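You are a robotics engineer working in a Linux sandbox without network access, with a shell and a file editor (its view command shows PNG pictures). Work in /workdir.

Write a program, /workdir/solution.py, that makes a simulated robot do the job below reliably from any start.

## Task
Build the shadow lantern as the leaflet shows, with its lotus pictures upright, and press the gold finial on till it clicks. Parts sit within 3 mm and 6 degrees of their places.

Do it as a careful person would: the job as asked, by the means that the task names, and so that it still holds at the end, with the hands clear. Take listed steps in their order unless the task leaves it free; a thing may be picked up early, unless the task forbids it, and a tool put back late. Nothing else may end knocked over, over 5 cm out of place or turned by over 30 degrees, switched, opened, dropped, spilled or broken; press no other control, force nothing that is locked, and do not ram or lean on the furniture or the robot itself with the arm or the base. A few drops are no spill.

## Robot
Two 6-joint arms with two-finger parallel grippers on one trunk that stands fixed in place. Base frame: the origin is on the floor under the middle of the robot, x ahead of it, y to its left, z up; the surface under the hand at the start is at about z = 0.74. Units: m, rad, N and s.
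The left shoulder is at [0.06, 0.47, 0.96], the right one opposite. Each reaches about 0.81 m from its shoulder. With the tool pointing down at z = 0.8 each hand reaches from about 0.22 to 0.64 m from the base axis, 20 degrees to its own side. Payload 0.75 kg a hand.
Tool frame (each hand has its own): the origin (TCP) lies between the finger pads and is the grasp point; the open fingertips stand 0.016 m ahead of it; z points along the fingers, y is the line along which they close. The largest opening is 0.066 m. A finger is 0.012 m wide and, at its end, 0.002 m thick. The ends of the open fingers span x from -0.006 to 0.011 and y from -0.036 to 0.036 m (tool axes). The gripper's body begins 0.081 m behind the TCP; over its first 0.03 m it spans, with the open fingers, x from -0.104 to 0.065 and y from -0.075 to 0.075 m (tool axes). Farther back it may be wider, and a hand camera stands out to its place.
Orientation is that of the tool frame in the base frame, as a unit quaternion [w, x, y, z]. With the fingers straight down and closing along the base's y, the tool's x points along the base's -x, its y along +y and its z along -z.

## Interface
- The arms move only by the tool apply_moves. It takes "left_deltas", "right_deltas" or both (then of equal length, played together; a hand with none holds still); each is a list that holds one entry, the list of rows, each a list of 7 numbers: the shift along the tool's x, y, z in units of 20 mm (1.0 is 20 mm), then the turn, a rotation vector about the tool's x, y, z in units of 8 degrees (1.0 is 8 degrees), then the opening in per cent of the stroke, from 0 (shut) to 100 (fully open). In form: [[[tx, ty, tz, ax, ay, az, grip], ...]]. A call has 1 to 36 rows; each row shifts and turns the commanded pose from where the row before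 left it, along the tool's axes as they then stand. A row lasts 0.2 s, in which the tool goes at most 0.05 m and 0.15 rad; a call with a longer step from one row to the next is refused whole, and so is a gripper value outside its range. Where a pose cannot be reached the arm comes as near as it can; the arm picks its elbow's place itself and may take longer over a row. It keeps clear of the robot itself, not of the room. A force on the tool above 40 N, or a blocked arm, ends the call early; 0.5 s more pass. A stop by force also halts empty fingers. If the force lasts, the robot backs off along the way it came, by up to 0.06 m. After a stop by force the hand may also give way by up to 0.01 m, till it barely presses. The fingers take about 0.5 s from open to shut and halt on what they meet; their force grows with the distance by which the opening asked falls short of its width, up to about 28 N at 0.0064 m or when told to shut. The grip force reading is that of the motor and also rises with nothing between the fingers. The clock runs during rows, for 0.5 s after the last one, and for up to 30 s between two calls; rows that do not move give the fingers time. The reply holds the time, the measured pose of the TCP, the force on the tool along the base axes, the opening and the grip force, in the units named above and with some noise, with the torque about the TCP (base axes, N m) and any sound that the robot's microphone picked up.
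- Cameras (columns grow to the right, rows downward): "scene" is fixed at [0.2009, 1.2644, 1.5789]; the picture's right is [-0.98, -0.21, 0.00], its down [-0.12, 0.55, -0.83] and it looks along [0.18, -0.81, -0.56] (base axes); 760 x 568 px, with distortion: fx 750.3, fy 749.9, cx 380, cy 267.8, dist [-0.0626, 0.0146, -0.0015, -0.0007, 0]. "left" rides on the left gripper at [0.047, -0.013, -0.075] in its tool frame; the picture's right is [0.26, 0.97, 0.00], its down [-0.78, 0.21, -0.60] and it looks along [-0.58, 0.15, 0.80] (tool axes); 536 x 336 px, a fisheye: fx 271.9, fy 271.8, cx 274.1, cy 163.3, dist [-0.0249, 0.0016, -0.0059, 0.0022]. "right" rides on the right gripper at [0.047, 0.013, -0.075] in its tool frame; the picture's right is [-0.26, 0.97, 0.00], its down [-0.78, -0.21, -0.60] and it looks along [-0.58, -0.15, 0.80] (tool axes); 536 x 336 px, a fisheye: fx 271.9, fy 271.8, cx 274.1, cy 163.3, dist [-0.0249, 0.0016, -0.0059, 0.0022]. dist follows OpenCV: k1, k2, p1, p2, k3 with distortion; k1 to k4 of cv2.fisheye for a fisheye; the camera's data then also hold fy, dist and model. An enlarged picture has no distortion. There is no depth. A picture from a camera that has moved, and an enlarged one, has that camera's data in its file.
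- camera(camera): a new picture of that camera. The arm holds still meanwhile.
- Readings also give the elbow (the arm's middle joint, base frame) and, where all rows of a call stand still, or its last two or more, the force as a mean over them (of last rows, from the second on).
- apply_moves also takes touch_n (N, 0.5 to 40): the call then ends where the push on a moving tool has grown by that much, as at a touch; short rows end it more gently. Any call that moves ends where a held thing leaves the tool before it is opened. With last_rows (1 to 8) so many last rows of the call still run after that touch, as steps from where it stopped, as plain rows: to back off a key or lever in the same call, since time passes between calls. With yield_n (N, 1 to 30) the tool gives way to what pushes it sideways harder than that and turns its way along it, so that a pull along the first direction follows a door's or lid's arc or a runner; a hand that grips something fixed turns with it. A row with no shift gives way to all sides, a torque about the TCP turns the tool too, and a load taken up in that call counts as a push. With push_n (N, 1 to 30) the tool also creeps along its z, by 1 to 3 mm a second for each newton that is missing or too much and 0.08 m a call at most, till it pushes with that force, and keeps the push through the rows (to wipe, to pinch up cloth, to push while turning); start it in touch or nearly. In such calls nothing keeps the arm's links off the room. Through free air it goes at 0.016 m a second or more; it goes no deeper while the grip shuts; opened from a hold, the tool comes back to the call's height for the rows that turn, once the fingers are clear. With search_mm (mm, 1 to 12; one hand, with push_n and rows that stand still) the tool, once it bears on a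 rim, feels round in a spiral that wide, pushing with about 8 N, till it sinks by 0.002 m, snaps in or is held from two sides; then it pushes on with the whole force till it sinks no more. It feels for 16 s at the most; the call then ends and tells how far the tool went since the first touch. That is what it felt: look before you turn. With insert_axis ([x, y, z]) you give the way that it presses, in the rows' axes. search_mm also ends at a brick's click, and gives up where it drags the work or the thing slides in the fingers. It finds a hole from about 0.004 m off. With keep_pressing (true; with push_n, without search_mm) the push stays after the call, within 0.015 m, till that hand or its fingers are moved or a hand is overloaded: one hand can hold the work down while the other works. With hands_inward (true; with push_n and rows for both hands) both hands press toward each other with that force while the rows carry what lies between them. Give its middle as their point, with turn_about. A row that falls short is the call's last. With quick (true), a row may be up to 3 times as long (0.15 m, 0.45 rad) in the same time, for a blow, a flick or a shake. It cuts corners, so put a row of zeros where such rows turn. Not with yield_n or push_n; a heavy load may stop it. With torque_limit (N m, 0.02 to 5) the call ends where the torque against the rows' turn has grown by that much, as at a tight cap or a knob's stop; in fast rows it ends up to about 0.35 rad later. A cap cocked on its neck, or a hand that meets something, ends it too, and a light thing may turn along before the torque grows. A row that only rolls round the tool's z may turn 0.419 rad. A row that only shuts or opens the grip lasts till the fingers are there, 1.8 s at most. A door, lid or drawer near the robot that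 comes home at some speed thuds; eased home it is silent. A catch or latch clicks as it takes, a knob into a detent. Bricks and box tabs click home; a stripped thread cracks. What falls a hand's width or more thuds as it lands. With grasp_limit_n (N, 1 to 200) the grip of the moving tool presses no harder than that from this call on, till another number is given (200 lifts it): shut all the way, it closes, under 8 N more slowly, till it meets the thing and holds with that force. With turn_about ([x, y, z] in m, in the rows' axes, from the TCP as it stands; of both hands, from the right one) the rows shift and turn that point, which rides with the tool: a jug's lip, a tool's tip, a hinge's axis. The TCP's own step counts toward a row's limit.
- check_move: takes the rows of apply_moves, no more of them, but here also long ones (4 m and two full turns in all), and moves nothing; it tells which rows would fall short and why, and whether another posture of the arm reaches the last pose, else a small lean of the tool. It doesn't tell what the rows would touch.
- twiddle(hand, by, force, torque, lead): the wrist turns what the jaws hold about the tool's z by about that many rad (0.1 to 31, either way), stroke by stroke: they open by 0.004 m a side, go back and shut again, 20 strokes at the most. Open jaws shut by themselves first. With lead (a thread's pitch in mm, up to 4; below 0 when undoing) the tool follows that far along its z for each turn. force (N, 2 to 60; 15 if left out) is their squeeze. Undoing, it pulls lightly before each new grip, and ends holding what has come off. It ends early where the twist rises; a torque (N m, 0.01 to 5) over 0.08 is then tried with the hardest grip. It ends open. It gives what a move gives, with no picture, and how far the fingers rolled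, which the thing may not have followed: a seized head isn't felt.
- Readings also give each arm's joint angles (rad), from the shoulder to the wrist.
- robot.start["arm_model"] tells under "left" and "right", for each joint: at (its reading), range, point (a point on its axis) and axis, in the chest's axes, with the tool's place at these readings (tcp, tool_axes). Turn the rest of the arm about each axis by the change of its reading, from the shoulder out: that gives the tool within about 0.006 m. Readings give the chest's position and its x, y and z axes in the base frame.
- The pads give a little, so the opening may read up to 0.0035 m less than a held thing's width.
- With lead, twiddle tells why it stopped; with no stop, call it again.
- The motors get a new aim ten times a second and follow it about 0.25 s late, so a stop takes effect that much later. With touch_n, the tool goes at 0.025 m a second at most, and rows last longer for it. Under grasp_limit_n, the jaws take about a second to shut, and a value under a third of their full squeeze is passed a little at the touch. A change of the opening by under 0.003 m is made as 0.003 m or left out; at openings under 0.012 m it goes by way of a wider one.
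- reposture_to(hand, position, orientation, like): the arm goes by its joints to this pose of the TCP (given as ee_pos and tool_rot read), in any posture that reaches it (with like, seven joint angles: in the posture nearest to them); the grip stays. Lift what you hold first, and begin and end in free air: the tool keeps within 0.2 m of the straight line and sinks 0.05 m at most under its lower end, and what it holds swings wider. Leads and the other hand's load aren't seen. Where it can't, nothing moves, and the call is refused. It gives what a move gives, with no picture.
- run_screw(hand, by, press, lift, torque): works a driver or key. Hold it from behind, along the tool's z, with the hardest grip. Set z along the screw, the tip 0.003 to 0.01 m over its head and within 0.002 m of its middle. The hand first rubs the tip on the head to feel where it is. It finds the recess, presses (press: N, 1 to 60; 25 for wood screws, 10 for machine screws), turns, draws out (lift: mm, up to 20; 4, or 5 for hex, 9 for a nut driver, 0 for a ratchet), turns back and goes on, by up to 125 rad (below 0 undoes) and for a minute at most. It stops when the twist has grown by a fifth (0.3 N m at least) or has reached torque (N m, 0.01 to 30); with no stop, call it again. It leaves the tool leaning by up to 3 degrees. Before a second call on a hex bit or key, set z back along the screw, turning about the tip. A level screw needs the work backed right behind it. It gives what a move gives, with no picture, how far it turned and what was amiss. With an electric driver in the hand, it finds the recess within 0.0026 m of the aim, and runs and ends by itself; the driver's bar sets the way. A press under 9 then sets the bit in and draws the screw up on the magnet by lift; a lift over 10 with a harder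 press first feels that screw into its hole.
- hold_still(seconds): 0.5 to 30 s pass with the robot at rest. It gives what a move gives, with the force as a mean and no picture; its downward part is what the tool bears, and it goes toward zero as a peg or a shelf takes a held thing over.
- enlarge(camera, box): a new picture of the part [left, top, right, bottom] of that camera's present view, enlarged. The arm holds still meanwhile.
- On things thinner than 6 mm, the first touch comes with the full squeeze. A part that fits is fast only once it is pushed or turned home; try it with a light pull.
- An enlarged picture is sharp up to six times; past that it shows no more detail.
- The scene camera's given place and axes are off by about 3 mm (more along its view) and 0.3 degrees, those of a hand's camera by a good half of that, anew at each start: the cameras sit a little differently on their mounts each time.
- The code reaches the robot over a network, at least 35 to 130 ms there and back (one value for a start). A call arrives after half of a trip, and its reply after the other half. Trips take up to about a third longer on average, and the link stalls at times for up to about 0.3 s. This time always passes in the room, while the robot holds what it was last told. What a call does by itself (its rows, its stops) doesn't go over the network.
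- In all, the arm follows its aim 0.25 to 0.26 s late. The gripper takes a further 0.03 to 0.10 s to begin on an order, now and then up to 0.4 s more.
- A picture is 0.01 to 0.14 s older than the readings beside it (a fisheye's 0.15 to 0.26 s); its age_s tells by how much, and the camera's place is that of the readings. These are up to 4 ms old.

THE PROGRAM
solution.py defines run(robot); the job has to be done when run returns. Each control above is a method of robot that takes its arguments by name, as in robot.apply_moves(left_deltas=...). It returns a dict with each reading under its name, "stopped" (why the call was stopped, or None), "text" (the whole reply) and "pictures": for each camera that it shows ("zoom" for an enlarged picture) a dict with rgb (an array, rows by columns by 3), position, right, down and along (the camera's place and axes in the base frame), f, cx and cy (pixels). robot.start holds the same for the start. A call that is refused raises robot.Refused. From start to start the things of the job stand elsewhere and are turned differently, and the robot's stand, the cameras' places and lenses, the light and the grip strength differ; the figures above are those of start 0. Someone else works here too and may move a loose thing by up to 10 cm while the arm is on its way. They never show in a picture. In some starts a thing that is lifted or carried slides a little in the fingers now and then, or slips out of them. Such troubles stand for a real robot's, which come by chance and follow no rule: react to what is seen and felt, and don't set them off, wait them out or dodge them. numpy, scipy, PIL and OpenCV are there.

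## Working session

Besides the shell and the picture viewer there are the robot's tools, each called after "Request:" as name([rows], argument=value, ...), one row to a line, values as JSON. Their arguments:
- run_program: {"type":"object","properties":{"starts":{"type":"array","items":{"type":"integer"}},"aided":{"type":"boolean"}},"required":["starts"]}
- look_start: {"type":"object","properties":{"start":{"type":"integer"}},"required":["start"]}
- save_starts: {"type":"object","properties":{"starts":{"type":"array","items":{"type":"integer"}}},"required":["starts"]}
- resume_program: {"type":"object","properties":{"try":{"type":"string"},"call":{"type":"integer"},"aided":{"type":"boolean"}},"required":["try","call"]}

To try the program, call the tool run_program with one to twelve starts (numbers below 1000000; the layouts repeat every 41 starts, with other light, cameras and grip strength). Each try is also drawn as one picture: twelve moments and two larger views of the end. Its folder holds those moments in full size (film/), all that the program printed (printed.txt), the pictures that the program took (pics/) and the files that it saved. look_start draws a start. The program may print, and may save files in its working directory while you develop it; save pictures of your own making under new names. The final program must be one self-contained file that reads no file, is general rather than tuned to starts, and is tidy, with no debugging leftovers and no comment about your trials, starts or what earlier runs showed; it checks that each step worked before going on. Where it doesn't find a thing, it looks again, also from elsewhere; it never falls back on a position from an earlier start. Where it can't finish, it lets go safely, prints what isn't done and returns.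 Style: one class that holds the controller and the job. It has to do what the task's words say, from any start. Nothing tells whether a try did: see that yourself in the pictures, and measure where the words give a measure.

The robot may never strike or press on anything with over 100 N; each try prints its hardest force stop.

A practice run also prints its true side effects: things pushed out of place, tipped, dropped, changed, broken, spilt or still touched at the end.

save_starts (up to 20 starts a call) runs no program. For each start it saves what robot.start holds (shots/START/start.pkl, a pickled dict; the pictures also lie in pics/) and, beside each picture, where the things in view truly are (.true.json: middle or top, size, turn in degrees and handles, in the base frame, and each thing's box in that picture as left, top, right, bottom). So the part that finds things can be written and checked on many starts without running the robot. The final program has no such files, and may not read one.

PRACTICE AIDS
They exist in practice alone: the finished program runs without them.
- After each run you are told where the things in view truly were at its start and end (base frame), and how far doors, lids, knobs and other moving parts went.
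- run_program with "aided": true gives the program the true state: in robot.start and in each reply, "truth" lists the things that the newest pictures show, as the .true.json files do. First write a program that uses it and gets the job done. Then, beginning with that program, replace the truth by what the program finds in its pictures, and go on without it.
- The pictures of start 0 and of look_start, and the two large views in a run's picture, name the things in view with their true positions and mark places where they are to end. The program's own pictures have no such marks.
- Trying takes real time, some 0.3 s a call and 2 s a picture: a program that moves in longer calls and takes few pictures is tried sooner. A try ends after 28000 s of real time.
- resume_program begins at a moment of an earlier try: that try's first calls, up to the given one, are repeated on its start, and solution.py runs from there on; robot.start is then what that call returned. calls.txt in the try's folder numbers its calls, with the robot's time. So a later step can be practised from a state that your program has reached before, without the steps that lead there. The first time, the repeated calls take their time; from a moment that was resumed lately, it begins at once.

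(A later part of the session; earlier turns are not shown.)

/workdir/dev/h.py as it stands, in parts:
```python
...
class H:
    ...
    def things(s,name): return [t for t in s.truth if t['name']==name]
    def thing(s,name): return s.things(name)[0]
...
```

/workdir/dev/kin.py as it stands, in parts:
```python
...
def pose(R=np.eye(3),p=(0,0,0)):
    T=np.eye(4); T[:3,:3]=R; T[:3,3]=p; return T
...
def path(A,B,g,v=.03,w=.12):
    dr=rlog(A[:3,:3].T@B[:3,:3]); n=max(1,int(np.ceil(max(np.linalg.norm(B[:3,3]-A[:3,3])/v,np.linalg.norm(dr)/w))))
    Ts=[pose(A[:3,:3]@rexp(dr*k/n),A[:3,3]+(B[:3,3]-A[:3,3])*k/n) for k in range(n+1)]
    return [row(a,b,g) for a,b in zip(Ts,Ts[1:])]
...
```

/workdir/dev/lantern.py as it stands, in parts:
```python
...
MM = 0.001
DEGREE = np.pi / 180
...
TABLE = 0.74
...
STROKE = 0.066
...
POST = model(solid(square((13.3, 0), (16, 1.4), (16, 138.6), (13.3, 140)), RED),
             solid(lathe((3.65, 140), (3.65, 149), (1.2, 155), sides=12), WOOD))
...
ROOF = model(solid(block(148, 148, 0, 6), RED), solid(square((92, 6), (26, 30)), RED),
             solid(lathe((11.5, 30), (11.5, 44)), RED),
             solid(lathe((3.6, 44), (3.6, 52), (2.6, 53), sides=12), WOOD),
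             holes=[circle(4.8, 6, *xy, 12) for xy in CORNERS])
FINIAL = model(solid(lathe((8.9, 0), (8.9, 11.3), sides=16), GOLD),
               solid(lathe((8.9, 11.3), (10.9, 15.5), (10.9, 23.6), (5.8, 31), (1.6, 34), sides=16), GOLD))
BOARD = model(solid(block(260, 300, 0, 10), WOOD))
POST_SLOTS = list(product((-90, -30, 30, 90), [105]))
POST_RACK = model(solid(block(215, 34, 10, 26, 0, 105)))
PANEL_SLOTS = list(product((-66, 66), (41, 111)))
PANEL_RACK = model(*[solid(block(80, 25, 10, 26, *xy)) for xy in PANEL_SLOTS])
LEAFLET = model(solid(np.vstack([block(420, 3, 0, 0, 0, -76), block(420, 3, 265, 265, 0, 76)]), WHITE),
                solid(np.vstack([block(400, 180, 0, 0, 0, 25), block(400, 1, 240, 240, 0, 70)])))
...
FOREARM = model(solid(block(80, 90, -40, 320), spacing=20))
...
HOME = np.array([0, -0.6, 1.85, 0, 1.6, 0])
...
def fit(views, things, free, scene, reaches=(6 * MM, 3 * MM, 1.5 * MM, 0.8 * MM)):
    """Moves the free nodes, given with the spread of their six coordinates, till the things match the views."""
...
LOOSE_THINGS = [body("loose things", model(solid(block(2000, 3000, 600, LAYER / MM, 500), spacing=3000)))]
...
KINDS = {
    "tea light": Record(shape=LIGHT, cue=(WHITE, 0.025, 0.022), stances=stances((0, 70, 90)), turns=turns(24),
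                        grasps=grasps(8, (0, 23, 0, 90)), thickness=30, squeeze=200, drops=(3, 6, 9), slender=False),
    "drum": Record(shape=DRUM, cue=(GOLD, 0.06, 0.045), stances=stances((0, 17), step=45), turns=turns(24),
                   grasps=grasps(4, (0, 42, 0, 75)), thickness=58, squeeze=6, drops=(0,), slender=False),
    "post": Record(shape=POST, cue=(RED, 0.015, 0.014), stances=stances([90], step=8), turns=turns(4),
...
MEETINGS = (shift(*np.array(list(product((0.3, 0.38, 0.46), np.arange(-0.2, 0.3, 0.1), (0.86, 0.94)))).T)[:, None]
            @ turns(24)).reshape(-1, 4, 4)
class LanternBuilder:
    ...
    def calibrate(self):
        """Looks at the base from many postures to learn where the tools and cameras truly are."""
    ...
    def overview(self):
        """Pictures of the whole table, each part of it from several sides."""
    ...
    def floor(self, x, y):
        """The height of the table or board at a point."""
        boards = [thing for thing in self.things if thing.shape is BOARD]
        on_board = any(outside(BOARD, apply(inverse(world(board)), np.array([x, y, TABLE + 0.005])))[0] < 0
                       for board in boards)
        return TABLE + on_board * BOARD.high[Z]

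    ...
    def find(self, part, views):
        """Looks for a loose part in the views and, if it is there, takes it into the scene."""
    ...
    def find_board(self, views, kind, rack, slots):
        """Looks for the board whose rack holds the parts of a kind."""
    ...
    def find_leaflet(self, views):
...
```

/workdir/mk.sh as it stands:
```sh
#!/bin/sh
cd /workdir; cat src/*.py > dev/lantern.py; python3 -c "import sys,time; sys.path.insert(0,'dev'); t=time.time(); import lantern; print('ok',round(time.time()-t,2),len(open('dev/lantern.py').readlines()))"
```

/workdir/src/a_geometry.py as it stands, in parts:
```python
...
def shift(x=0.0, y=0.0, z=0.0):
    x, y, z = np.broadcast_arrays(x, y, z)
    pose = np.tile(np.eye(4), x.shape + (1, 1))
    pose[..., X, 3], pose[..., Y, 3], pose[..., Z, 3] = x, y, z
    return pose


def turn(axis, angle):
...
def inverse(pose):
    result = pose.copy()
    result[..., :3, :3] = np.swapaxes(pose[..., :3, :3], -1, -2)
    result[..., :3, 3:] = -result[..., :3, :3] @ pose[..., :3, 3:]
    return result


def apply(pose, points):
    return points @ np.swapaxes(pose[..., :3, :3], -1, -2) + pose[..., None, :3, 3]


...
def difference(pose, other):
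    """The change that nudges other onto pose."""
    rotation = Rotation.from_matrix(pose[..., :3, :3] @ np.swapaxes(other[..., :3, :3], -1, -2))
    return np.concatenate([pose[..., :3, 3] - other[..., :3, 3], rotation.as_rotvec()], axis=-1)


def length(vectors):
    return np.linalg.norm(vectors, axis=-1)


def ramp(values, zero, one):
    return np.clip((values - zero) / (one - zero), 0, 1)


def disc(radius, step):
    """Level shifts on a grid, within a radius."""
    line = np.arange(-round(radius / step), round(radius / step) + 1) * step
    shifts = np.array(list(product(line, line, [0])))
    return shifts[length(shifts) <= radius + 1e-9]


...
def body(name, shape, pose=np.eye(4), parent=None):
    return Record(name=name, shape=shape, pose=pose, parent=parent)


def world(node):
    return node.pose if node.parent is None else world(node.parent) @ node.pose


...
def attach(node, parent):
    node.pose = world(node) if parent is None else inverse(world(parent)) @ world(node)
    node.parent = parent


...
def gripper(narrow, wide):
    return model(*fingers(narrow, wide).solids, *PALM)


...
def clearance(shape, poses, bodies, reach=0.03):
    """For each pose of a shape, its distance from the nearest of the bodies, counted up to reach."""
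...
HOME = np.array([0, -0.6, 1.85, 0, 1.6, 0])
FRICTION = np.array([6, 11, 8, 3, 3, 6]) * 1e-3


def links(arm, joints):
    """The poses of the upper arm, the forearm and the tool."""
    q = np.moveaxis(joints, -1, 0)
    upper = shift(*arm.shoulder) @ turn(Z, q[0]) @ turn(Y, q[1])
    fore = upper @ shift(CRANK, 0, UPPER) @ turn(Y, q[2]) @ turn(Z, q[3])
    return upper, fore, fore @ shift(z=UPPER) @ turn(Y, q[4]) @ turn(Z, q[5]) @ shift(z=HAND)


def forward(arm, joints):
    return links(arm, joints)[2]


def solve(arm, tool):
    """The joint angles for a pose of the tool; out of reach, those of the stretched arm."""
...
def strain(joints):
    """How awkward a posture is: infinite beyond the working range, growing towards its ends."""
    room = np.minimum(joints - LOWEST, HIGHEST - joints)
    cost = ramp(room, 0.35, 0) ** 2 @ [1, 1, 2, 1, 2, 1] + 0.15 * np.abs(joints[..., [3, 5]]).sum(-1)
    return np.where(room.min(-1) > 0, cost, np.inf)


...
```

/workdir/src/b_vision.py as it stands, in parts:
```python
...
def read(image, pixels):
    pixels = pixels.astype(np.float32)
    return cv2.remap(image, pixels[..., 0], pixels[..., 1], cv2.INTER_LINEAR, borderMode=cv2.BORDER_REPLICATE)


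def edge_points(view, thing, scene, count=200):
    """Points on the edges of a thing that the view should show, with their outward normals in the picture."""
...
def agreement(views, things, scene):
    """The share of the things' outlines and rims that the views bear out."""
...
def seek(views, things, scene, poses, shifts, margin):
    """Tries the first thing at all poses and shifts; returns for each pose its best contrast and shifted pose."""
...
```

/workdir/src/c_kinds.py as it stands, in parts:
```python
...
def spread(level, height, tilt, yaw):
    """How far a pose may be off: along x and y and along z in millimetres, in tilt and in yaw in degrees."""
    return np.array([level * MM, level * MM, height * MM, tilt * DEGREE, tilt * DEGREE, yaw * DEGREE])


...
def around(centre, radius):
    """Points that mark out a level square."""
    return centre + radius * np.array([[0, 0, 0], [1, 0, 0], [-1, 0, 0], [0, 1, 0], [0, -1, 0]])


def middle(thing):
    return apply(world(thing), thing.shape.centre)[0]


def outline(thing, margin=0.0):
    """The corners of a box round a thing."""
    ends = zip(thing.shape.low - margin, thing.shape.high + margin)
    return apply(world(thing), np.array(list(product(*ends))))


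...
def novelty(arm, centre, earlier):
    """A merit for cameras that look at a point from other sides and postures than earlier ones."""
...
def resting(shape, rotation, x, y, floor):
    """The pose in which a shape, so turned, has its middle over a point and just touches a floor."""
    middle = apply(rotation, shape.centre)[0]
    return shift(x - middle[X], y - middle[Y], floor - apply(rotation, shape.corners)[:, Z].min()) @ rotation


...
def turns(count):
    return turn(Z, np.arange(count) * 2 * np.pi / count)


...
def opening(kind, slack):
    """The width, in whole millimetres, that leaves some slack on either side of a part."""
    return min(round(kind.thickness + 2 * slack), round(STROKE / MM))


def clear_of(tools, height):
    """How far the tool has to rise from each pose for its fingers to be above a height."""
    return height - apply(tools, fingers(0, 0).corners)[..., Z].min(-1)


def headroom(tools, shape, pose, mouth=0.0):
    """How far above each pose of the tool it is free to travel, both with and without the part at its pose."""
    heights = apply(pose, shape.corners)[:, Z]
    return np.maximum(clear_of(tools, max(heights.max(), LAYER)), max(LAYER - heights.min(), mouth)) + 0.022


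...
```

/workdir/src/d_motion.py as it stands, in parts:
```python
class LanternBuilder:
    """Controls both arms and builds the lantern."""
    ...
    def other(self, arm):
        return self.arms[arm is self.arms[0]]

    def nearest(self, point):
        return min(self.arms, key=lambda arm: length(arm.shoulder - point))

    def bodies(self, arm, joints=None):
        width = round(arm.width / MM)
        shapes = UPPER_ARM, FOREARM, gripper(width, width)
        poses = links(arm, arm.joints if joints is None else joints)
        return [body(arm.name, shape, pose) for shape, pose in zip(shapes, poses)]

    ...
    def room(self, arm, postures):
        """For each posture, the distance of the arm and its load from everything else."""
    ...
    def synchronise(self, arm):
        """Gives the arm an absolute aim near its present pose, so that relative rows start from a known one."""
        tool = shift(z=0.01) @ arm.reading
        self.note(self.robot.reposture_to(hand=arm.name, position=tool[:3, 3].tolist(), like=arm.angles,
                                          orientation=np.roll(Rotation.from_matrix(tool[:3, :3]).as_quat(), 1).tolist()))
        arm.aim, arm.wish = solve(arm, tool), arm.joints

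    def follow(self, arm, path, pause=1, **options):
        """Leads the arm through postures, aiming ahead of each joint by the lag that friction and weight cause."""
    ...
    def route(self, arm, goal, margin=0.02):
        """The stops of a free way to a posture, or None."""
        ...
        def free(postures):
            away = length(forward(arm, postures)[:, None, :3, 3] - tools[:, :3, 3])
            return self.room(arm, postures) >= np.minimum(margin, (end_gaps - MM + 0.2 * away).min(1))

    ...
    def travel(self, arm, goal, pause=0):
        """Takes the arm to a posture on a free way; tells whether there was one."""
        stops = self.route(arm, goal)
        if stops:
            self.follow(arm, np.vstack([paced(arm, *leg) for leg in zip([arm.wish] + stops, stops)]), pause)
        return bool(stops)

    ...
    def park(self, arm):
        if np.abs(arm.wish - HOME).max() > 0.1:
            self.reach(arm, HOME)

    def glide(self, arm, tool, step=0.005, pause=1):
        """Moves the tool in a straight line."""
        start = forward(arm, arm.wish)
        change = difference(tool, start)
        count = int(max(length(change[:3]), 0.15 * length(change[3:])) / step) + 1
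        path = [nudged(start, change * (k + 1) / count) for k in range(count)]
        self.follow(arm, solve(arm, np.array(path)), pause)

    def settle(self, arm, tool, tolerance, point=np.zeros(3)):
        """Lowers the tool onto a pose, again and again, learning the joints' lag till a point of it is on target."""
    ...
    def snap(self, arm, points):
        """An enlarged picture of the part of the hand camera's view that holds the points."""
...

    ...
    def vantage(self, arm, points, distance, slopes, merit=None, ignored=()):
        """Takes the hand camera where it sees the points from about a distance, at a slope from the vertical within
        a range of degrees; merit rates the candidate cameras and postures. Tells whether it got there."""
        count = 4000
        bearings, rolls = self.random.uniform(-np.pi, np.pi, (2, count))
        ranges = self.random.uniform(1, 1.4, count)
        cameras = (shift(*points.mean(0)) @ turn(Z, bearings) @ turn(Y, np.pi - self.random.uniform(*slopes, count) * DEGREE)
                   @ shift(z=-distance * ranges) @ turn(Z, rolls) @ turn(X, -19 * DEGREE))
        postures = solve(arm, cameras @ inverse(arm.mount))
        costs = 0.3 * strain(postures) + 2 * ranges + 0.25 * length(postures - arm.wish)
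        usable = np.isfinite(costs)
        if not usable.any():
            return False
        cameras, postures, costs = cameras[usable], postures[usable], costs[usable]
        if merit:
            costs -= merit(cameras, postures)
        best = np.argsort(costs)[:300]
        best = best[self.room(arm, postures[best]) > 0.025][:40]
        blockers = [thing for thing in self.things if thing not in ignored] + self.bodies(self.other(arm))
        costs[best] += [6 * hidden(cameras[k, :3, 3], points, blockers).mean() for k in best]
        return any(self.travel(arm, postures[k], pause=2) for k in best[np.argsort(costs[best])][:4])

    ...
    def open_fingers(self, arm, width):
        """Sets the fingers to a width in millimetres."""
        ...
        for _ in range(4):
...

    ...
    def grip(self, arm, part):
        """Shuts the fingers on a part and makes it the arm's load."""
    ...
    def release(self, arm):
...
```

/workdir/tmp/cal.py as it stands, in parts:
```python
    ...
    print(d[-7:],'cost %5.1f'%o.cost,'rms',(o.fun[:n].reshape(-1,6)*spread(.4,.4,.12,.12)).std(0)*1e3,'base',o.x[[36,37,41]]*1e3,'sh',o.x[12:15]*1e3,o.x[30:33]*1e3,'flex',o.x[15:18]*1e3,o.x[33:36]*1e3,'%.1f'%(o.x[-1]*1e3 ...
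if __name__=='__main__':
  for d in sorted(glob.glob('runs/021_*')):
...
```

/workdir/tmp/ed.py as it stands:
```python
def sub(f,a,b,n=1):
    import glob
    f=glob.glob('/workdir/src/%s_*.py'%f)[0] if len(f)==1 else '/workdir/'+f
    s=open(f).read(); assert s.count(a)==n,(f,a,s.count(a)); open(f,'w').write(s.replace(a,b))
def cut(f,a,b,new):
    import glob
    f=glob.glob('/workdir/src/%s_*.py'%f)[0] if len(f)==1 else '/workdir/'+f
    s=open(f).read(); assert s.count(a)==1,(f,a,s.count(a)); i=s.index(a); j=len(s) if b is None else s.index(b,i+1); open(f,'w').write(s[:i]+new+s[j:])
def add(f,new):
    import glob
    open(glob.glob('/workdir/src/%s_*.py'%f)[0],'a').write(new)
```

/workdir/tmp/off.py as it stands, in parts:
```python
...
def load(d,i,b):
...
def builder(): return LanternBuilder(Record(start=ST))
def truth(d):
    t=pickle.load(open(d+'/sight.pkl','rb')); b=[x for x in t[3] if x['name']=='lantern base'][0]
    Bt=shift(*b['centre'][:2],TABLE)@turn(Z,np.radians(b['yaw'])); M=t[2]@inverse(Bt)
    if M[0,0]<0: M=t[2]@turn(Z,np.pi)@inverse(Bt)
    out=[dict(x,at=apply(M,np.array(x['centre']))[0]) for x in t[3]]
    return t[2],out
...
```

```bash
cd /workdir; ls -t /tmp/bash_jobs.$UID | head -3; ls -la /tmp/bash_jobs.$UID/$(ls -t /tmp/bash_jobs.$UID | sed -n 2p); grep -n "    def \|    # " src/d_motion.py src/e_survey.py | cut -c1-80
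```

```text
acfca2b18b89
total 12
drwx------ 3 agent agent 4096 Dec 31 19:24 .
drwxrwxrwt 5 root  root  4096 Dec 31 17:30 ..
drwx------ 2 agent agent 4096 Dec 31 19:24 acfca2b18b89
src/d_motion.py:6:    def __init__(self, robot):
src/d_motion.py:24:    # Moving the arms.
src/d_motion.py:26:    def note(self, reply):
src/d_motion.py:36:    def other(self, arm):
src/d_motion.py:39:    def nearest(self, point):
src/d_motion.py:42:    def bodies(self, arm, joints=None):
src/d_motion.py:48:    def obstacles(self, *ignored):
src/d_motion.py:51:    def room(self, arm, postures):
src/d_motion.py:63:    def synchronise(self, arm):
src/d_motion.py:70:    def follow(self, arm, path, pause=1, **options):
src/d_motion.py:88:    def route(self, arm, goal, margin=0.02):
src/d_motion.py:99:        def free(postures):
src/d_motion.py:125:    def travel(self, arm, goal, pause=0):
src/d_motion.py:132:    def reach(self, arm, joints):
src/d_motion.py:136:    def park(self, arm):
src/d_motion.py:140:    def glide(self, arm, tool, step=0.005, pause=1):
src/d_motion.py:148:    def settle(self, arm, tool, tolerance, point=np.zeros(3)
src/d_motion.py:162:    # Looking.
src/d_motion.py:164:    def enlarge(self, arm, left, top, size):
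src/d_motion.py:170:    def snap(self, arm, points):
src/d_motion.py:178:    def panorama(self, arm):
src/d_motion.py:183:    def vantage(self, arm, points, distance, slopes, merit=N
src/d_motion.py:205:    def locate(self, views, things, poses, radius, leeway, t
src/d_motion.py:216:    def open_fingers(self, arm, width):
src/d_motion.py:223:    def holds(self, arm, part):
src/d_motion.py:226:    def grip(self, arm, part):
src/d_motion.py:240:    def release(self, arm):
src/e_survey.py:2:    # Calibration and survey.
src/e_survey.py:4:    def sight_base(self, arm, view, doubt):
src/e_survey.py:20:    def adjust(self, sightings):
src/e_survey.py:25:        def misses(values):
src/e_survey.py:41:    def calibrate(self):
src/e_survey.py:66:    def overview(self):
src/e_survey.py:74:            def gain(cameras):
src/e_survey.py:90:    def floor(self, x, y):
src/e_survey.py:97:    def spots(self, views, cue, count):
src/e_survey.py:100:    def find(self, part, views):
src/e_survey.py:117:    def find_board(self, views, kind, rack, slots):
src/e_survey.py:138:    def find_leaflet(self, views):
```

```bash
cd /workdir/tmp; cat > p1.py <<'E'
from ed import *
s=open('/workdir/src/d_motion.py').read()
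tail=s[s.index("    def open_fingers("):]
cut('d',"    def locate(",None,'''    def look_round(self, arm, focus, frame, distance, slopes, count, ignored):
        """Pictures of the frame points from different sides, taken where the focus points are in plain view."""
        views, earlier = [], []
        for _ in range(count):
            if self.vantage(arm, focus, distance, slopes, novelty(arm, focus.mean(0), earlier), ignored):
                earlier.append(arm.joints)
                views.append(self.snap(arm, frame))
        return views

    def locate(self, views, things, poses, radius, leeway, tries=2):
        """Seeks the first of the things within a radius of some poses and fits it; returns how well the views agree.
        A thing on the table is sought on the level, a held one in the plane of the pads."""
        step = max(radius / 10, 1.5 * MM)
        shifts = disc(radius, step)[:, [X, Z, Y] if things[0].parent in self.arms else [X, Y, Z]]
        scene = self.things + [thing for thing in things if thing not in self.things]
        results = []
        for _, things[0].pose in seek(views, things, scene, poses, shifts, step)[:tries]:
            copies = [Record(**vars(view)) for view in views]
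            free = [(things[0], leeway)] + [(view, spread(0.5, 0.5, 0.12, 0.12)) for view in copies if len(views) > 1]
            fit(copies, things, free, scene, np.geomspace(2.5 * step, 0.8 * MM, 5))
            results.append((agreement(copies, things, scene), things[0].pose))
        score, things[0].pose = max(results, key=lambda result: result[0])
        return score

    def examine(self, arm, part, poses, radius):
        """Looks closely at the place where a resting part should be and fits it; tells whether it is there."""
        part.pose = poses[0]
        focus, frame = (outline(part) + middle(part)) / 2, outline(part, radius + 0.005)
        views = self.look_round(arm, focus, frame, 0.15 + part.shape.radius, (10, 55), 2, [part])
        if views and self.locate(views, [part], poses, radius, spread(8, 8, 10, 10), 3) > 0.55:
            return True
        part.pose = poses[0]
        return False
''')
sub('d',"    # Looking.\n",tail+"\n    # Looking.\n")
cut('e',"    def find(self","    def find_board(",'''    def find(self, part, views):
        """Examines the spots where the views suggest a loose part; takes it into the scene if it is there."""
        for x, y, _ in self.spots(views, part.kind.cue, 3):
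            poses = [resting(part.shape, stance, x, y, self.floor(x, y)) for stance in part.kind.stances]
            arm = self.nearest(poses[0][:3, 3])
            self.park(self.other(arm))
            if self.examine(arm, part, poses, 0.012 + part.kind.cue[2] / 5):
                self.things.append(part)
                return True
        return False

''')
add('e','''
    def take_stock(self):
        """Finds the leaflet, the boards and all parts, looking at the table from new sides while some are missing."""
        views = []
        for _ in range(4):
            views = self.overview() + views[:20]
            known = [thing.name for thing in self.things]
            if "leaflet" not in known:
                self.find_leaflet(views)
            for kind, rack, slots in ("post", POST_RACK, POST_SLOTS), ("panel", PANEL_RACK, PANEL_SLOTS):
                if kind + " board" not in known:
                    self.find_board(views, kind, rack, slots)
            if sum(thing.shape is BOARD or thing.shape is LEAFLET for thing in self.things) == 3:
                self.keep_out = LOOSE_THINGS
                missing = [part for part in self.parts if part not in self.things]
                if all([self.find(part, views) for part in sorted(missing, key=lambda part: -part.shape.radius)]):
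                    return
        raise LookupError("not everything was found on the table")
''')
E
python3 p1.py; rm ../src/f_job.py
cat > ../src/f_plan.py <<'E'

    # Planning. Costs are infinite where a thing cannot be done.

    def hold_costs(self, arm, part, pose, tools, slack, mouth=0.0):
        """The cost of holding a part that is at a pose with the tool at each of some poses, reached from above."""
        flat = tools.reshape(-1, 4, 4)
        lifts = np.outer([0, 0.1, 0.4, 1], headroom(flat, part.shape, pose, mouth))
        postures = solve(arm, shift(z=lifts) @ flat)
        costs = strain(postures).max(0) + np.ptp(postures[..., 3], axis=0) ** 2 + 0.4 * (1 + flat[:, Z, Z])
        costs[costs > 8] = np.inf
        usable = np.isfinite(costs)
        _, fore, tool = links(arm, postures[:, usable].reshape(-1, 6))
        hand = gripper(part.kind.thickness, opening(part.kind, slack))
        gaps = np.minimum(clearance(hand, tool, self.obstacles(part), 0.012),
                          clearance(FOREARM, fore, self.obstacles(part)) - 0.015).reshape(4, -1).min(0)
        costs[usable] += np.where(gaps > MM, 2 * ramp(gaps, 0.012, 0) ** 2, np.inf)
        return costs.reshape(tools.shape[:-2])

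    def seating(self, arm, part, holds, seat):
        """For each hold, the least cost of putting the part on a seat, and the pose of the tool as it lets go."""
        drops = shift(z=np.array(part.kind.drops) * MM)
        tools = ((drops @ world(seat))[:, None] @ part.kind.turns).reshape(-1, 1, 4, 4) @ holds
        costs = self.hold_costs(arm, part, world(seat), tools, 5, seat.mouth)
        costs += 0.4 * np.arange(len(drops)).repeat(len(part.kind.turns))[:, None]
        return costs.min(0), tools[costs.argmin(0), range(len(holds))]

    def via_hand(self, giver, part, holds, costs, seat):
        """The best way to pass a part to the other hand in the air."""
        taker, kind = self.other(giver), part.kind
        ends = np.tile(self.seating(taker, part, kind.grasps, seat)[0], len(kind.turns))
        takes = (kind.turns[:, None] @ kind.grasps).reshape(-1, 4, 4)[np.isfinite(ends)]
        backs = shift(z=np.array([0, -0.025, -0.05]))
        approaches = takes @ backs[:, None]
        taking = strain(solve(taker, MEETINGS[:, None, None] @ approaches)).max(1) + ends[np.isfinite(ends)]
        obstacles = LOOSE_THINGS + self.obstacles(part)
        taking[clearance(part.shape, MEETINGS, obstacles) < 0.025] = np.inf
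        hand, ways = gripper(kind.thickness, opening(kind, 8)), []
        for k in [k for k in np.argsort(costs)[:25] if np.isfinite(costs[k]) and len(takes)]:
            gaps = clearance(hand, approaches.reshape(-1, 4, 4), [body("giver", hand, holds[k])]).reshape(3, -1).min(0)
            giving = strain(solve(giver, MEETINGS[:, None] @ holds[k] @ backs)).max(1)
            totals = costs[k] + giving[:, None] + taking + np.where(gaps > 0.01, -30 * gaps, np.inf)
            ways += [(totals[m].min(), k, m, totals[m].argmin()) for m in np.argsort(totals.min(1))[:10]]
        for cost, k, m, t in [way for way in sorted(ways)[:60] if np.isfinite(way[0])]:
            _, fore, tool = links(giver, solve(giver, MEETINGS[[m]] @ holds[k]))
            _, other_fore, other_tool = links(taker, solve(taker, MEETINGS[[m]] @ takes[t]))
            gaps = [clearance(hand, tool, obstacles + [body("taker", FOREARM, other_fore[0])]),
                    clearance(hand, other_tool, obstacles + [body("giver", FOREARM, fore[0])]),
                    clearance(FOREARM, np.vstack([fore, other_fore]), obstacles)]
            if np.hstack(gaps).min() > 0.025:
                return Record(cost=cost + 2, arm=giver, hold=k, seat=None, tool=tool[0], take=takes[t])
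        return Record(cost=np.inf)

    def free_spots(self, part):
        """Poses in which a part can stand upright on a flat, free piece of the table or of a board."""
        reach = part.shape.high[X] + 0.01
        poses = np.array([shift(x, y, self.floor(x, y))
                          for x, y in product(np.arange(0.26, 0.56, 0.025), np.arange(-0.3, 0.42, 0.025))
                          if np.ptp([self.floor(*point[:2]) for point in around([x, y, 0], reach)]) == 0])
        others = [thing for thing in self.things if thing is not part and thing.shape is not BOARD]
        return poses[clearance(part.shape, poses, others, 0.04) > 0.035]

    def via_table(self, giver, part, holds, costs, seat):
        """The best way to stand a part on the table and take it anew."""
        kind, spots = part.kind, self.free_spots(part)
        takes = kind.turns[:, None] @ kind.grasps
        ends = [self.seating(arm, part, kind.grasps, seat)[0] for arm in self.arms]
        rough = (strain(solve(giver, spots[:, None, None] @ (kind.turns[:, None] @ holds))) + costs).min((1, 2))
        rough += np.min([(strain(solve(arm, spots[:, None, None] @ takes)) + end).min((1, 2))
                         for arm, end in zip(self.arms, ends)], axis=0)
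        ways = [Record(cost=np.inf)]
        while len(ways) < 7 and np.isfinite(rough).any():
            spot = spots[rough.argmin()]
            rough[length((spots - spot)[:, :3, 3]) < 0.06] = np.inf
            stand = Record(name="stand", pose=spot, parent=None, mouth=0.0)
            firsts, tools = self.seating(giver, part, holds, stand)
            second = min((self.hold_costs(arm, part, spot, spot @ takes, 8) + end).min()
                         for arm, end in zip(self.arms, ends))
            k = (costs + firsts).argmin()
            ways.append(Record(cost=costs[k] + firsts[k] + second + 2, arm=giver, hold=k, seat=stand, tool=tools[k]))
        return min(ways, key=lambda way: way.cost)

    def plan(self, part, seat, starts):
        """The best way to a seat from some starts, each an arm with holds on the part and their costs."""
        ways = []
        for arm, holds, costs in starts:
            ends, tools = self.seating(arm, part, holds, seat)
            k = (costs + ends).argmin()
            ways.append(Record(cost=costs[k] + ends[k], arm=arm, hold=k, seat=seat, tool=tools[k]))
        if min(way.cost for way in ways) > 4.5:
            relay = self.via_hand if part.kind.slender else self.via_table
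            ways += [relay(arm, part, holds, costs, seat) for arm, holds, costs in starts if np.isfinite(costs).any()]
        best = min(ways, key=lambda way: way.cost)
        if not np.isfinite(best.cost):
            raise RuntimeError(f"there is no way to bring the {part.name} to its place")
        return best

    def plan_pick(self, part, seat):
        """The arm and the pose of its tool with which to pick up a part."""
        tools = (world(part) @ part.kind.turns)[:, None] @ part.kind.grasps
        costs = {arm.name: self.hold_costs(arm, part, world(part), tools, 8) for arm in self.arms}
        way = self.plan(part, seat, [(arm, part.kind.grasps, costs[arm.name].min(0)) for arm in self.arms])
        return way.arm, tools[costs[way.arm.name][:, way.hold].argmin(), way.hold]
E
cat > ../src/g_job.py <<'E'

    # Handling the parts.

    def forget(self, part):
        """Notes that a part is no longer where it was thought to be."""
        attach(part, None)
        self.things.remove(part)

    def search(self, part):
        """Finds a lost part, first near the place where it was last, then anywhere on the table."""
        centre = np.append(middle(part)[:2], TABLE)
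        arm = self.nearest(centre)
        self.park(self.other(arm))
        views = self.look_round(arm, around(centre, 0.08), around(centre, 0.17), 0.33, (0, 35), 3, [])
        if not self.find(part, views):
            self.take_stock()

    def still_there(self, arm, part):
        """A last look at a part from just above it."""
        view = self.snap(arm, outline(part, 0.01))
        return (len(edge_points(view, part, self.things).points) < 60
                or self.locate([view], [part], [part.pose], 0.003, spread(0.7, 0.3, 0.3, 0.5)) > 0.4)

    def pick(self, part, seat):
        """Picks up a resting part by a grasp that suits the rest of its way."""
        if part not in self.things:
            self.search(part)
        arm = self.nearest(middle(part))
        self.park(self.other(arm))
        if not self.examine(arm, part, [part.pose], 0.009):
            self.forget(part)
            raise RuntimeError(f"the {part.name} is no longer where it was")
        arm, tool = self.plan_pick(part, seat)
        self.park(self.other(arm))
        hold = inverse(part.pose) @ tool
        lift = shift(z=headroom(tool, part.shape, part.pose))
        self.reach(arm, solve(arm, lift @ tool))
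        self.open_fingers(arm, opening(part.kind, 8))
        self.glide(arm, shift(z=clear_of(tool, outline(part)[:, Z].max() + 0.01)) @ tool, 0.015, pause=2)
        if not self.still_there(arm, part):
            self.forget(part)
            raise RuntimeError(f"the {part.name} has been moved")
        tool = part.pose @ hold
        self.glide(arm, shift(z=0.012) @ tool, 0.01, pause=0)
        self.settle(arm, tool, 0.8 * MM)
        self.grip(arm, part)
        self.glide(arm, shift(z=0.02) @ tool, pause=0)
        self.glide(arm, lift @ tool, 0.015, pause=0)

    def sight_load(self, arm, seat, count, slide):
        """Fits the load, which may have slid in the fingers, and what carries its seat to pictures from both hands."""
        part, watcher = arm.load, self.other(arm)
        carriers = [seat.parent] if seat and seat.parent else []
        carriers += [thing for thing in self.things if thing.shape is POST and thing.parent in carriers]
        focus = outline(part)[::2] if seat else outline(part)
        if carriers:
            focus = np.vstack([focus, outline(body("mouth", part.shape, shift(z=seat.mouth) @ world(seat)))[::2]])
        frame = np.vstack([outline(part, 0.01), around(focus.mean(0) - [0, 0, 0.02], 0.05)])
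        views = self.look_round(watcher, focus, frame, 0.17 + part.shape.radius, (45, 85), count, [part, *carriers])
        views.append(self.snap(arm, frame))
        pivots = turn(Y, np.array([0, -4, 4, -8, 8, -12, 12, -18, 18, -25, 25]) * DEGREE)
        leeway = np.array([3 * MM, MM, 3 * MM, 1.5 * DEGREE, 4 * DEGREE, 1.5 * DEGREE])
        self.locate(views, [part], pivots @ part.pose, slide, leeway)
        free = [(part, leeway), (views[-1], spread(0.3, 0.3, 0.08, 0.08))]
        free += [(view, spread(1, 1, 0.2, 0.2)) for view in views[:-1]]
        for carrier in carriers[:1]:
            free.append((carrier, spread(2, 0.01, 0.001, 1.5) if carrier is self.base else spread(1.5, 0.7, 0.4, 1.5)))
        fit(views, [part, *carriers], free, self.things, (3 * MM, 1.5 * MM, 0.8 * MM, 0.8 * MM))
        if agreement(views, [part], self.things) < 0.4 or (carriers and agreement(views, carriers, self.things) < 0.4):
            raise RuntimeError(f"the {part.name} was not seen clearly")

    def hand_over(self, giver, way):
        """Passes the load to the other hand in the air."""
        part, taker = giver.load, self.other(giver)
        self.park(taker)
        self.reach(giver, solve(giver, way.tool))
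        self.sight_load(giver, None, 2, 0.012)
        tool = world(part) @ way.take
        self.reach(taker, solve(taker, tool @ shift(z=-0.05)))
        self.open_fingers(taker, opening(part.kind, 8))
        self.glide(taker, tool, 0.01, pause=0)
        self.settle(taker, tool, 0.8 * MM)
        self.grip(taker, part)
        self.release(giver)
        self.glide(giver, way.tool @ shift(z=-0.05), 0.01, pause=0)
        self.park(giver)

    def lower(self, arm, tool, stages):
        """Lowers the tool to each of some heights above a pose; tells whether nothing held it up."""
        for height in stages:
            self.glide(arm, shift(z=height) @ tool, 0.004)
            if arm.pose[Z, 3] > tool[Z, 3] + height + 3 * MM:
                return False
        return True

    def place(self, arm, way):
        """Puts the load on a seat and lets go of it."""
        part, seat = arm.load, way.seat
        spot = inverse(world(seat)) @ way.tool @ part.pose
        drop = spot[Z, 3] if seat.parent else 0
        spot[:3, 3] = 0
        clicks = part.shape is FINIAL and seat.parent

        def tool(height=0.0):
            return shift(z=height) @ world(seat) @ spot @ inverse(part.pose)

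        lift = headroom(tool(), part.shape, world(seat), seat.mouth)
        self.park(self.other(arm))
        self.reach(arm, solve(arm, tool(lift)))
        arm.reserved = solve(arm, tool(np.array([0, lift / 2, lift])))
        self.glide(arm, tool(seat.mouth + 0.022), 0.01)
        self.sight_load(arm, seat, 1, 0.012)
        stages = [height for height in seat.mouth - np.array([7, 14, 21, 28, 55, 85]) * MM if height > drop + 2 * MM]
        for _ in range(4):
            self.glide(arm, tool(seat.mouth + 0.017))
            self.settle(arm, tool(seat.mouth + 0.005), 0.7 * MM, part.pose[:3, 3])
            self.sight_load(arm, seat, 2, 0.003)
            self.settle(arm, tool(seat.mouth + 0.005), 0.4 * MM, part.pose[:3, 3])
            if self.lower(arm, tool(), stages + [drop]) or clicks:
                break
        else:
            raise RuntimeError(f"the {part.name} does not go into its place")
        if clicks:
            self.press(arm, tool())
        top = tool(lift)
        self.release(arm)
        part.pose = world(seat) @ spot
        self.glide(arm, shift(z=0.02) @ forward(arm, arm.wish), pause=0)
        self.glide(arm, top, 0.015, pause=2)
        arm.reserved = []

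    def press(self, arm, tool):
        """Presses the load straight down, harder and harder, till it clicks."""
        goal = solve(arm, tool)
        levers = (forward(arm, goal + 1e-4 * np.eye(6)) @ arm.load.pose - tool @ arm.load.pose)[:, Z, 3] / 1e-4
        for force in range(8, 41, 4):
            self.follow(arm, [goal - force * levers / STIFFNESS], pause=2)
            if "click" in self.reply["text"]:
                break
        self.follow(arm, [goal], pause=2)

    def check_seat(self, part, seat):
        """Looks whether a part sits in its place and, if so, makes it a piece of the lantern."""
        wanted = part.pose
        views = [self.snap(arm, outline(part, 0.03)) for arm in self.arms]
        free = [(part, spread(2, 4, 3, 2))] + [(view, spread(1, 1, 0.2, 0.2)) for view in views]
        fit(views, [part, seat.parent], free, self.things)
        score = agreement(views, [part], self.things)
        miss = difference(part.pose @ shift(*part.shape.centre), wanted @ shift(*part.shape.centre))
        if score > 0.4 and length(miss[:3]) < 2.5 * MM and length(miss[3:5]) < 5 * DEGREE:
            part.pose = part.pose if part.shape is ROOF else wanted
            attach(part, seat.parent)
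            seat.part = part
        return score, miss * 1e3

    def recover(self):
        """After a mishap, notes what has left the fingers and lifts both hands clear."""
        for arm in self.arms:
            arm.reserved = []
            if arm.load and not self.holds(arm, arm.load):
                part, arm.load = arm.load, None
                if part.parent is arm:
                    self.forget(part)
                self.open_fingers(arm, opening(part.kind, 8))
            postures = solve(arm, shift(z=np.arange(0, 0.16, 0.01)) @ forward(arm, arm.wish))
            postures = postures[np.isfinite(strain(postures))]
            if len(postures):
                self.follow(arm, postures[:np.minimum(self.room(arm, postures), 0.02).argmax() + 1])

    def install(self, seat):
        """Brings a part to a seat, going on from the state of things after each mishap."""
        placed = [other.part for other in self.seats]
        part = min((part for part in self.parts if part.kind is seat.kind and part not in placed),
                   key=lambda part: (part.parent is None, length(middle(part) - self.nearest(middle(part)).shoulder)))
        for _ in range(14):
            try:
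                if part.parent not in self.arms:
                    self.pick(part, seat)
                arm = part.parent
                way = self.plan(part, seat, [(arm, inverse(part.pose)[None], np.zeros(1))])
                if way.seat is None:
                    self.hand_over(arm, way)
                    continue
                self.place(arm, way)
                if way.seat is seat:
                    self.check_seat(part, seat)
                if seat.part:
                    return
            except RuntimeError as mishap:
                print(f"Trying again, since {mishap}.")
                self.recover()
        raise LookupError(f"the {part.name} could not be put in its place")

    def build(self):
        """Fills the seats in the leaflet's order; of equal ones, that farthest from the arms comes first."""
        def rank(seat):
            point = world(seat)[:3, 3]
            return list(KINDS).index(seat.name), -length(point - self.nearest(point).shoulder)

        for seat in sorted(self.seats, key=rank):
            if not seat.part:
                self.install(seat)

    def run(self):
        for arm in self.arms:
            self.synchronise(arm)
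            self.park(arm)
        self.calibrate()
        self.take_stock()
        self.build()
        for arm in self.arms:
            self.park(arm)


def run(robot):
    LanternBuilder(robot).run()
E
python3 - <<'E'
from ed import *
sub('a',"FRICTION = np.array([6, 11, 8, 3, 3, 6]) * 1e-3\n","FRICTION = np.array([6, 11, 8, 3, 3, 6]) * 1e-3\nSTIFFNESS = np.array([43, 265, 227, 78, 37, 10.4])\n")
import pickle
T=pickle.load(open('/workdir/tmp/truths.pkl','rb'))
for k in T:
    for t in T[k]:
        if 'lantern leaflet' in t['name']: print(k,t,T[k][0]['centre'],T[k][0]['yaw'])
E
../mk.sh; python3 - <<'E'
import pickle,glob,numpy as np
for f in sorted(glob.glob('/workdir/runs/021*/stock.pkl')):
    s=dict(pickle.load(open(f,'rb'))); l=s['leaflet']; print(f[-18:-10],np.round(l[:3,3]-s['base'][:3,3],3),np.degrees(np.arctan2(l[1,0],l[0,0])).round(),np.degrees(np.arctan2(s['base'][1,0],s['base'][0,0])).round())
E
```

```text
5 {'name': 'shadow lantern leaflet', 'centre': [0.655, 0.152, 0.873], 'size': [0.42, 0.193, 0.265], 'yaw': -89.0, 'tilt': 0, 'foot_top_z': [0.74, 1.005], 'box': [61, 143, 360, 378]} [0.385, 0.119, 0.799] -73.0
22 {'name': 'shadow lantern leaflet', 'centre': [0.661, 0.129, 0.873], 'size': [0.42, 0.193, 0.265], 'yaw': -81.0, 'tilt': 0, 'foot_top_z': [0.74, 1.005], 'box': [53, 156, 390, 379]} [0.41, 0.146, 0.799] -77.0
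25 {'name': 'shadow lantern leaflet', 'centre': [0.648, 0.123, 0.873], 'size': [0.42, 0.193, 0.265], 'yaw': -95.0, 'tilt': 0, 'foot_top_z': [0.74, 1.005], 'box': [51, 55, 300, 351]} [0.372, 0.121, 0.799] -99.0
ok 0.37 1412
_start10 [ 0.241 -0.008 -0.   ] -88.0 -91.0
_start17 [0.252 0.032 0.   ] -90.0 -66.0
_start26 [ 0.267 -0.026 -0.002] -81.0 -90.0
_start29 [ 0.244  0.004 -0.001] -92.0 -89.0
1_start3 [0.235 0.04  0.001] -85.0 -63.0
1_start7 [0.269 0.006 0.003] -96.0 -86.0
```

```bash
cd /workdir/tmp; cat > fake.py <<'E'
from off import *
import traceback
TR=pickle.load(open('/workdir/tmp/truths.pkl','rb'))
B=LanternBuilder
def setup(k):
    b=builder(); T=TR[k]; P=list(b.parts); b.things=[]; b.keep_out=LOOSE_THINGS
    for t in T:
        R=turn(Z,np.radians(t['yaw']))@turn(X,np.radians(t['tilt'])); n=t['name']
        def put(x): x.pose=shift(*t['centre'])@R@shift(*-x.shape.centre); b.things.append(x)
        if n=='lantern base': put(b.base); b.base.pose[2,3]=TABLE
        elif 'board' in n:
            x=body(n[8:],BOARD,shift(*t['centre'][:2],TABLE)@R); b.things+=[x,body(n[8:13]+' rack',POST_RACK if 'post' in n else PANEL_RACK,parent=x)]
        elif 'leaflet' not in n:
            p=[p for p in P if p.name[:-2] in n]
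            if p: put(p[0]); P.remove(p[0])
    for p in P: b.parts.remove(p); b.seats.remove([s for s in b.seats if s.kind is p.kind][0])
    b.things.append(body('leaflet',LEAFLET,shift(b.base.pose[0,3]+.24,b.base.pose[1,3],TABLE)@turn(Z,-np.pi/2)))
    for a in b.arms: a.joints=a.wish=a.aim=HOME; a.pose=forward(a,HOME); a.width=.066
    b.reply={'text':'click'}; b.rows=0; b.say=[]
    return b
def follow(s,arm,path,pause=1,**o):
    s.rows+=len(path)+pause+2.5
    if len(path)>1:
        Q=np.array(path); _,fore,tool=links(arm,Q); ign=[arm]+[p for p in s.parts if p.parent is None and p is s.cur]+([s.cur] if s.cur.parent in s.arms else [])
        g=clearance(s.bodies(arm)[2].shape,tool,s.obstacles(*ign)+s.bodies(s.other(arm))).min()
        if g<0.0005: s.say.append('HIT%.0f(%s)'%(g*1e3,sys._getframe(2).f_code.co_name))
        if not np.isfinite(strain(Q)).all(): s.say.append('LIMIT(%s)'%sys._getframe(2).f_code.co_name)
    if len(path): arm.joints=arm.wish=arm.aim=np.array(path[-1]); arm.pose=forward(arm,arm.joints)
    arm.width=arm.grip*STROKE/100 if arm.grip else s.cur.kind.thickness*MM
B.follow=follow; B.snap=lambda s,a,p:Record(name='v'); B.locate=lambda *a,**k:1; L.fit=lambda *a,**k:0; L.agreement=lambda *a:1; B.still_there=lambda *a:True; B.press=lambda *a:0
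def w(n,f):
    o=getattr(B,n)
    def g(s,*a,**k): return f(o,s,*a,**k)
    setattr(B,n,g)
def pick(o,s,part,*a): s.cur=part; s.say.append('| '+part.name[:5]); return o(s,part,*a)
w('pick',pick)
def plan(o,s,part,seat,starts):
    r=o(s,part,seat,starts)
    if len(starts)==1 or 1: s.say.append('%s%s%.1f'%(r.arm.name[0].upper(),'' if r.seat is seat else 'h' if r.seat is None else 't',r.cost)) if len(starts)>1 or part.parent else 0
    return r
w('plan',plan)
def van(o,s,*a,**k):
    r=o(s,*a,**k)
    if not r: s.say.append('NOVIEW')
    return r
w('vantage',van)
def rec(o,s): raise LookupError(str(sys.exc_info()[1]))
w('recover',rec); L.print=lambda *a:0
def one(k):
    t=time.process_time(); b=setup(k); ok='ok'
    try: b.build()
    except LookupError as e: ok='FAIL '+str(e)
    except Exception: ok=traceback.format_exc()
    return '%d %s %.0fs cpu%.0f'%(k,ok,b.rows*.2,time.process_time()-t),b.say
if __name__=='__main__':
    from multiprocessing import Pool
    ks=[int(a) for a in sys.argv[2:]] or list(TR)
    for h,s in Pool(2).imap(one,ks):
        print(h,' '.join(s if sys.argv[1]=='v' else [x for x in s if x[:3] in('HIT','LIM','NOV')]+(s[-4:] if 'ok' not in h else [])),flush=True)
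E
export OMP_NUM_THREADS=1 OPENBLAS_NUM_THREADS=1; timeout 500 python3 fake.py v 0 15
```

```text
0 FAIL index 0 is out of bounds for axis 1 with size 0 175s cpu13 | tea l L3.4 L2.8 NOVIEW NOVIEW NOVIEW | tea l L2.0 L2.0 | drum  L0.0 L0.0 NOVIEW | post 
15 FAIL index 0 is out of bounds for axis 1 with size 0 8s cpu0 | tea l
```

```bash
cd /workdir/tmp; python3 - <<'E'
from ed import *
sub('a',"    return points @ np.swapaxes(pose[..., :3, :3], -1, -2)","    return np.atleast_2d(points) @ np.swapaxes(pose[..., :3, :3], -1, -2)")
E
../mk.sh; export OMP_NUM_THREADS=1 OPENBLAS_NUM_THREADS=1; timeout 500 python3 fake.py v 0 15
```

```text
ok 0.35 1412
0 ok 860s cpu22 | tea l L3.4 L2.8 NOVIEW NOVIEW NOVIEW | tea l L2.0 L2.0 | drum  L0.0 L0.0 NOVIEW | post  L0.7 L0.3 | post  L0.2 L0.1 | post  L0.1 L0.1 | post  L0.1 L0.1 | panel Rh2.9 Rh2.3 L0.6 | panel Rh2.6 Rh2.1 L0.3 | panel L1.6 L1.2 | panel R2.9 R2.2 | roof  L0.3 L0.3 | finia L2.4 L1.1 NOVIEW
15 FAIL the left arm has no free way 108s cpu3 | tea l Rt6.7 Rt6.0 NOVIEW | tea l L3.1 L2.6 | tea l
```

```bash
cd /workdir/tmp; cat > t1.py <<'E'
from fake import *
def van(o,s,arm,*a,**k):
    s.dbg=[]; r=o(s,arm,*a,**k)
    if not r: print('NOVIEW',arm.name,s.cur.name,s.dbg[:6],'other',s.other(arm).pose[:3,3],s.other(arm).pose[:3,2].round(2))
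    return r
w('vantage',van)
def room(o,s,arm,Q):
    r=o(s,arm,Q)
    if hasattr(s,'dbg'): s.dbg.append((len(Q),int((r>.025).sum()),(r[:2]*1e3).round().tolist()))
    return r
w('room',room)
def reach(o,s,arm,q):
    s.dbg=[]
    try: o(s,arm,q)
    except RuntimeError: print('NOWAY',arm.name,arm.wish.round(2).tolist(),q.round(2).tolist(),s.dbg[:6],len(s.dbg),arm.pose[:3,3]*1e3,sys._getframe(2).f_code.co_name); raise
w('reach',reach)
for k in sys.argv[1:]: print(one(int(k))[0])
E
python3 t1.py 0 15
```

```text
NOVIEW right tea light 2 [(300, 0, [-1.0, -7.0])] other [0.4 0.1 0.8] [ 0.5  0.2 -0.9]
NOVIEW right tea light 2 [(300, 0, [-7.0, -12.0])] other [0.4 0.1 0.8] [ 0.5  0.2 -0.9]
NOVIEW right tea light 2 [(300, 0, [-15.0, -3.0])] other [0.4 0.1 0.8] [ 0.5  0.2 -0.9]
NOVIEW right drum 1 [(300, 126, [-5.0, 19.0]), (2, 2, [26.0, 30.0]), (50, 5, [26.0, 26.0]), (71, 55, [26.0, 30.0]), (50, 3, [26.0, 26.0]), (3, 1, [26.0, 23.0])] other [0.4 0.1 0.9] [-0. -0. -1.]
NOVIEW right finial 1 [(300, 0, [-15.0, -17.0])] other [0.4 0.1 1. ] [ 0.9  0.4 -0.3]
0 ok 860s cpu21
NOVIEW left tea light 2 [(300, 0, [-66.0, -25.0])] other [0.3 0.  0.8] [-0.2  0.8 -0.5]
NOWAY left [-0.59, 0.67, 1.48, -0.99, 0.55, -1.72] [0.0, -0.6, 1.85, 0.0, 1.6, 0.0] [(2, 1, [19.0, 30.0]), (52, 43, [19.0, 15.0]), (63, 46, [19.0, 30.0]), (52, 43, [19.0, 15.0]), (35, 28, [19.0, 18.0]), (6, 2, [19.0, 19.0])] 50 [505.9  66.7 853.5] park
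15 FAIL the left arm has no free way 108s cpu4
```

```bash
cd /workdir/tmp; python3 - <<'E'
from ed import *
sub('d',"def route(self, arm, goal, margin=0.02):","def route(self, arm, goal, margin):")
sub('d',"(end_gaps - MM + 0.2 * away).min(1))","(0.8 * end_gaps - MM + 0.08 * away).min(1))")
sub('d',"        stops = self.route(arm, goal)\n","        stops = self.route(arm, goal, 0.02) or self.route(arm, goal, 0.01)\n")
sub('d',"""        best = np.argsort(costs)[:300]
        best = best[self.room(arm, postures[best]) > 0.025][:40]
""","""        best = []
        for batch in np.array_split(np.argsort(costs), len(costs) // 150 + 1):
            if len(best) < 60:
                best.extend(batch[self.room(arm, postures[batch]) > 0.025])
        best = np.array(best[:60], int)
""")
E
../mk.sh; export OMP_NUM_THREADS=1 OPENBLAS_NUM_THREADS=1; timeout 570 python3 fake.py q
```

```text
ok 0.33 1415
0 ok 876s cpu21 NOVIEW NOVIEW NOVIEW
1 FAIL there is no way to bring the finial 1 to its place 793s cpu38 | roof  L0.6 L0.4 | finia
2 ok 848s cpu26 
3 FAIL there is no way to bring the finial 1 to its place 822s cpu63 NOVIEW NOVIEW L0.5 L0.4 NOVIEW | finia
4 ok 899s cpu24 
5 ok 884s cpu34 
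6 ok 944s cpu19 
7 FAIL there is no way to bring the drum 1 to its place 131s cpu5 | tea l L6.3 L3.3 | drum 
8 ok 939s cpu37 
9 ok 932s cpu24 
10 ok 938s cpu23 
11 ok 1039s cpu37 
12 FAIL there is no way to bring the tea light 1 to its place 8s cpu1 | tea l
13 FAIL there is no way to bring the panel 2 to its place 483s cpu20 NOVIEW HIT0(place) NOVIEW NOVIEW HIT0(place) HIT-5(lower) HIT-1(place) | post  L0.2 L0.1 | panel
14 FAIL there is no way to bring the finial 1 to its place 828s cpu47 | roof  L0.5 L0.4 | finia
15 FAIL there is no way to bring the tea light 1 to its place 138s cpu6 | tea l L3.1 L2.6 | tea l
16 FAIL there is no way to bring the tea light 1 to its place 10s cpu0 | tea l
17 FAIL there is no way to bring the tea light 2 to its place 75s cpu6 | tea l R5.4 R2.3 | tea l
18 FAIL there is no way to bring the tea light 2 to its place 68s cpu2 | tea l L2.2 L2.2 | tea l
19 FAIL there is no way to bring the finial 1 to its place 876s cpu47 NOVIEW NOVIEW | roof  L0.4 L0.3 | finia
20 FAIL there is no way to bring the finial 1 to its place 772s cpu88 NOVIEW NOVIEW NOVIEW | roof  L0.5 L0.4 | finia
21 ok 854s cpu37 NOVIEW
22 ok 880s cpu32 
23 FAIL there is no way to bring the tea light 2 to its place 8s cpu2 | tea l
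24 ok 945s cpu24 HIT-2(pick) HIT-3(pick)
25 ok 807s cpu82 NOVIEW NOVIEW NOVIEW NOVIEW NOVIEW
26 ok 980s cpu18 
28 ok 957s cpu29 
29 ok 884s cpu48 NOVIEW
```

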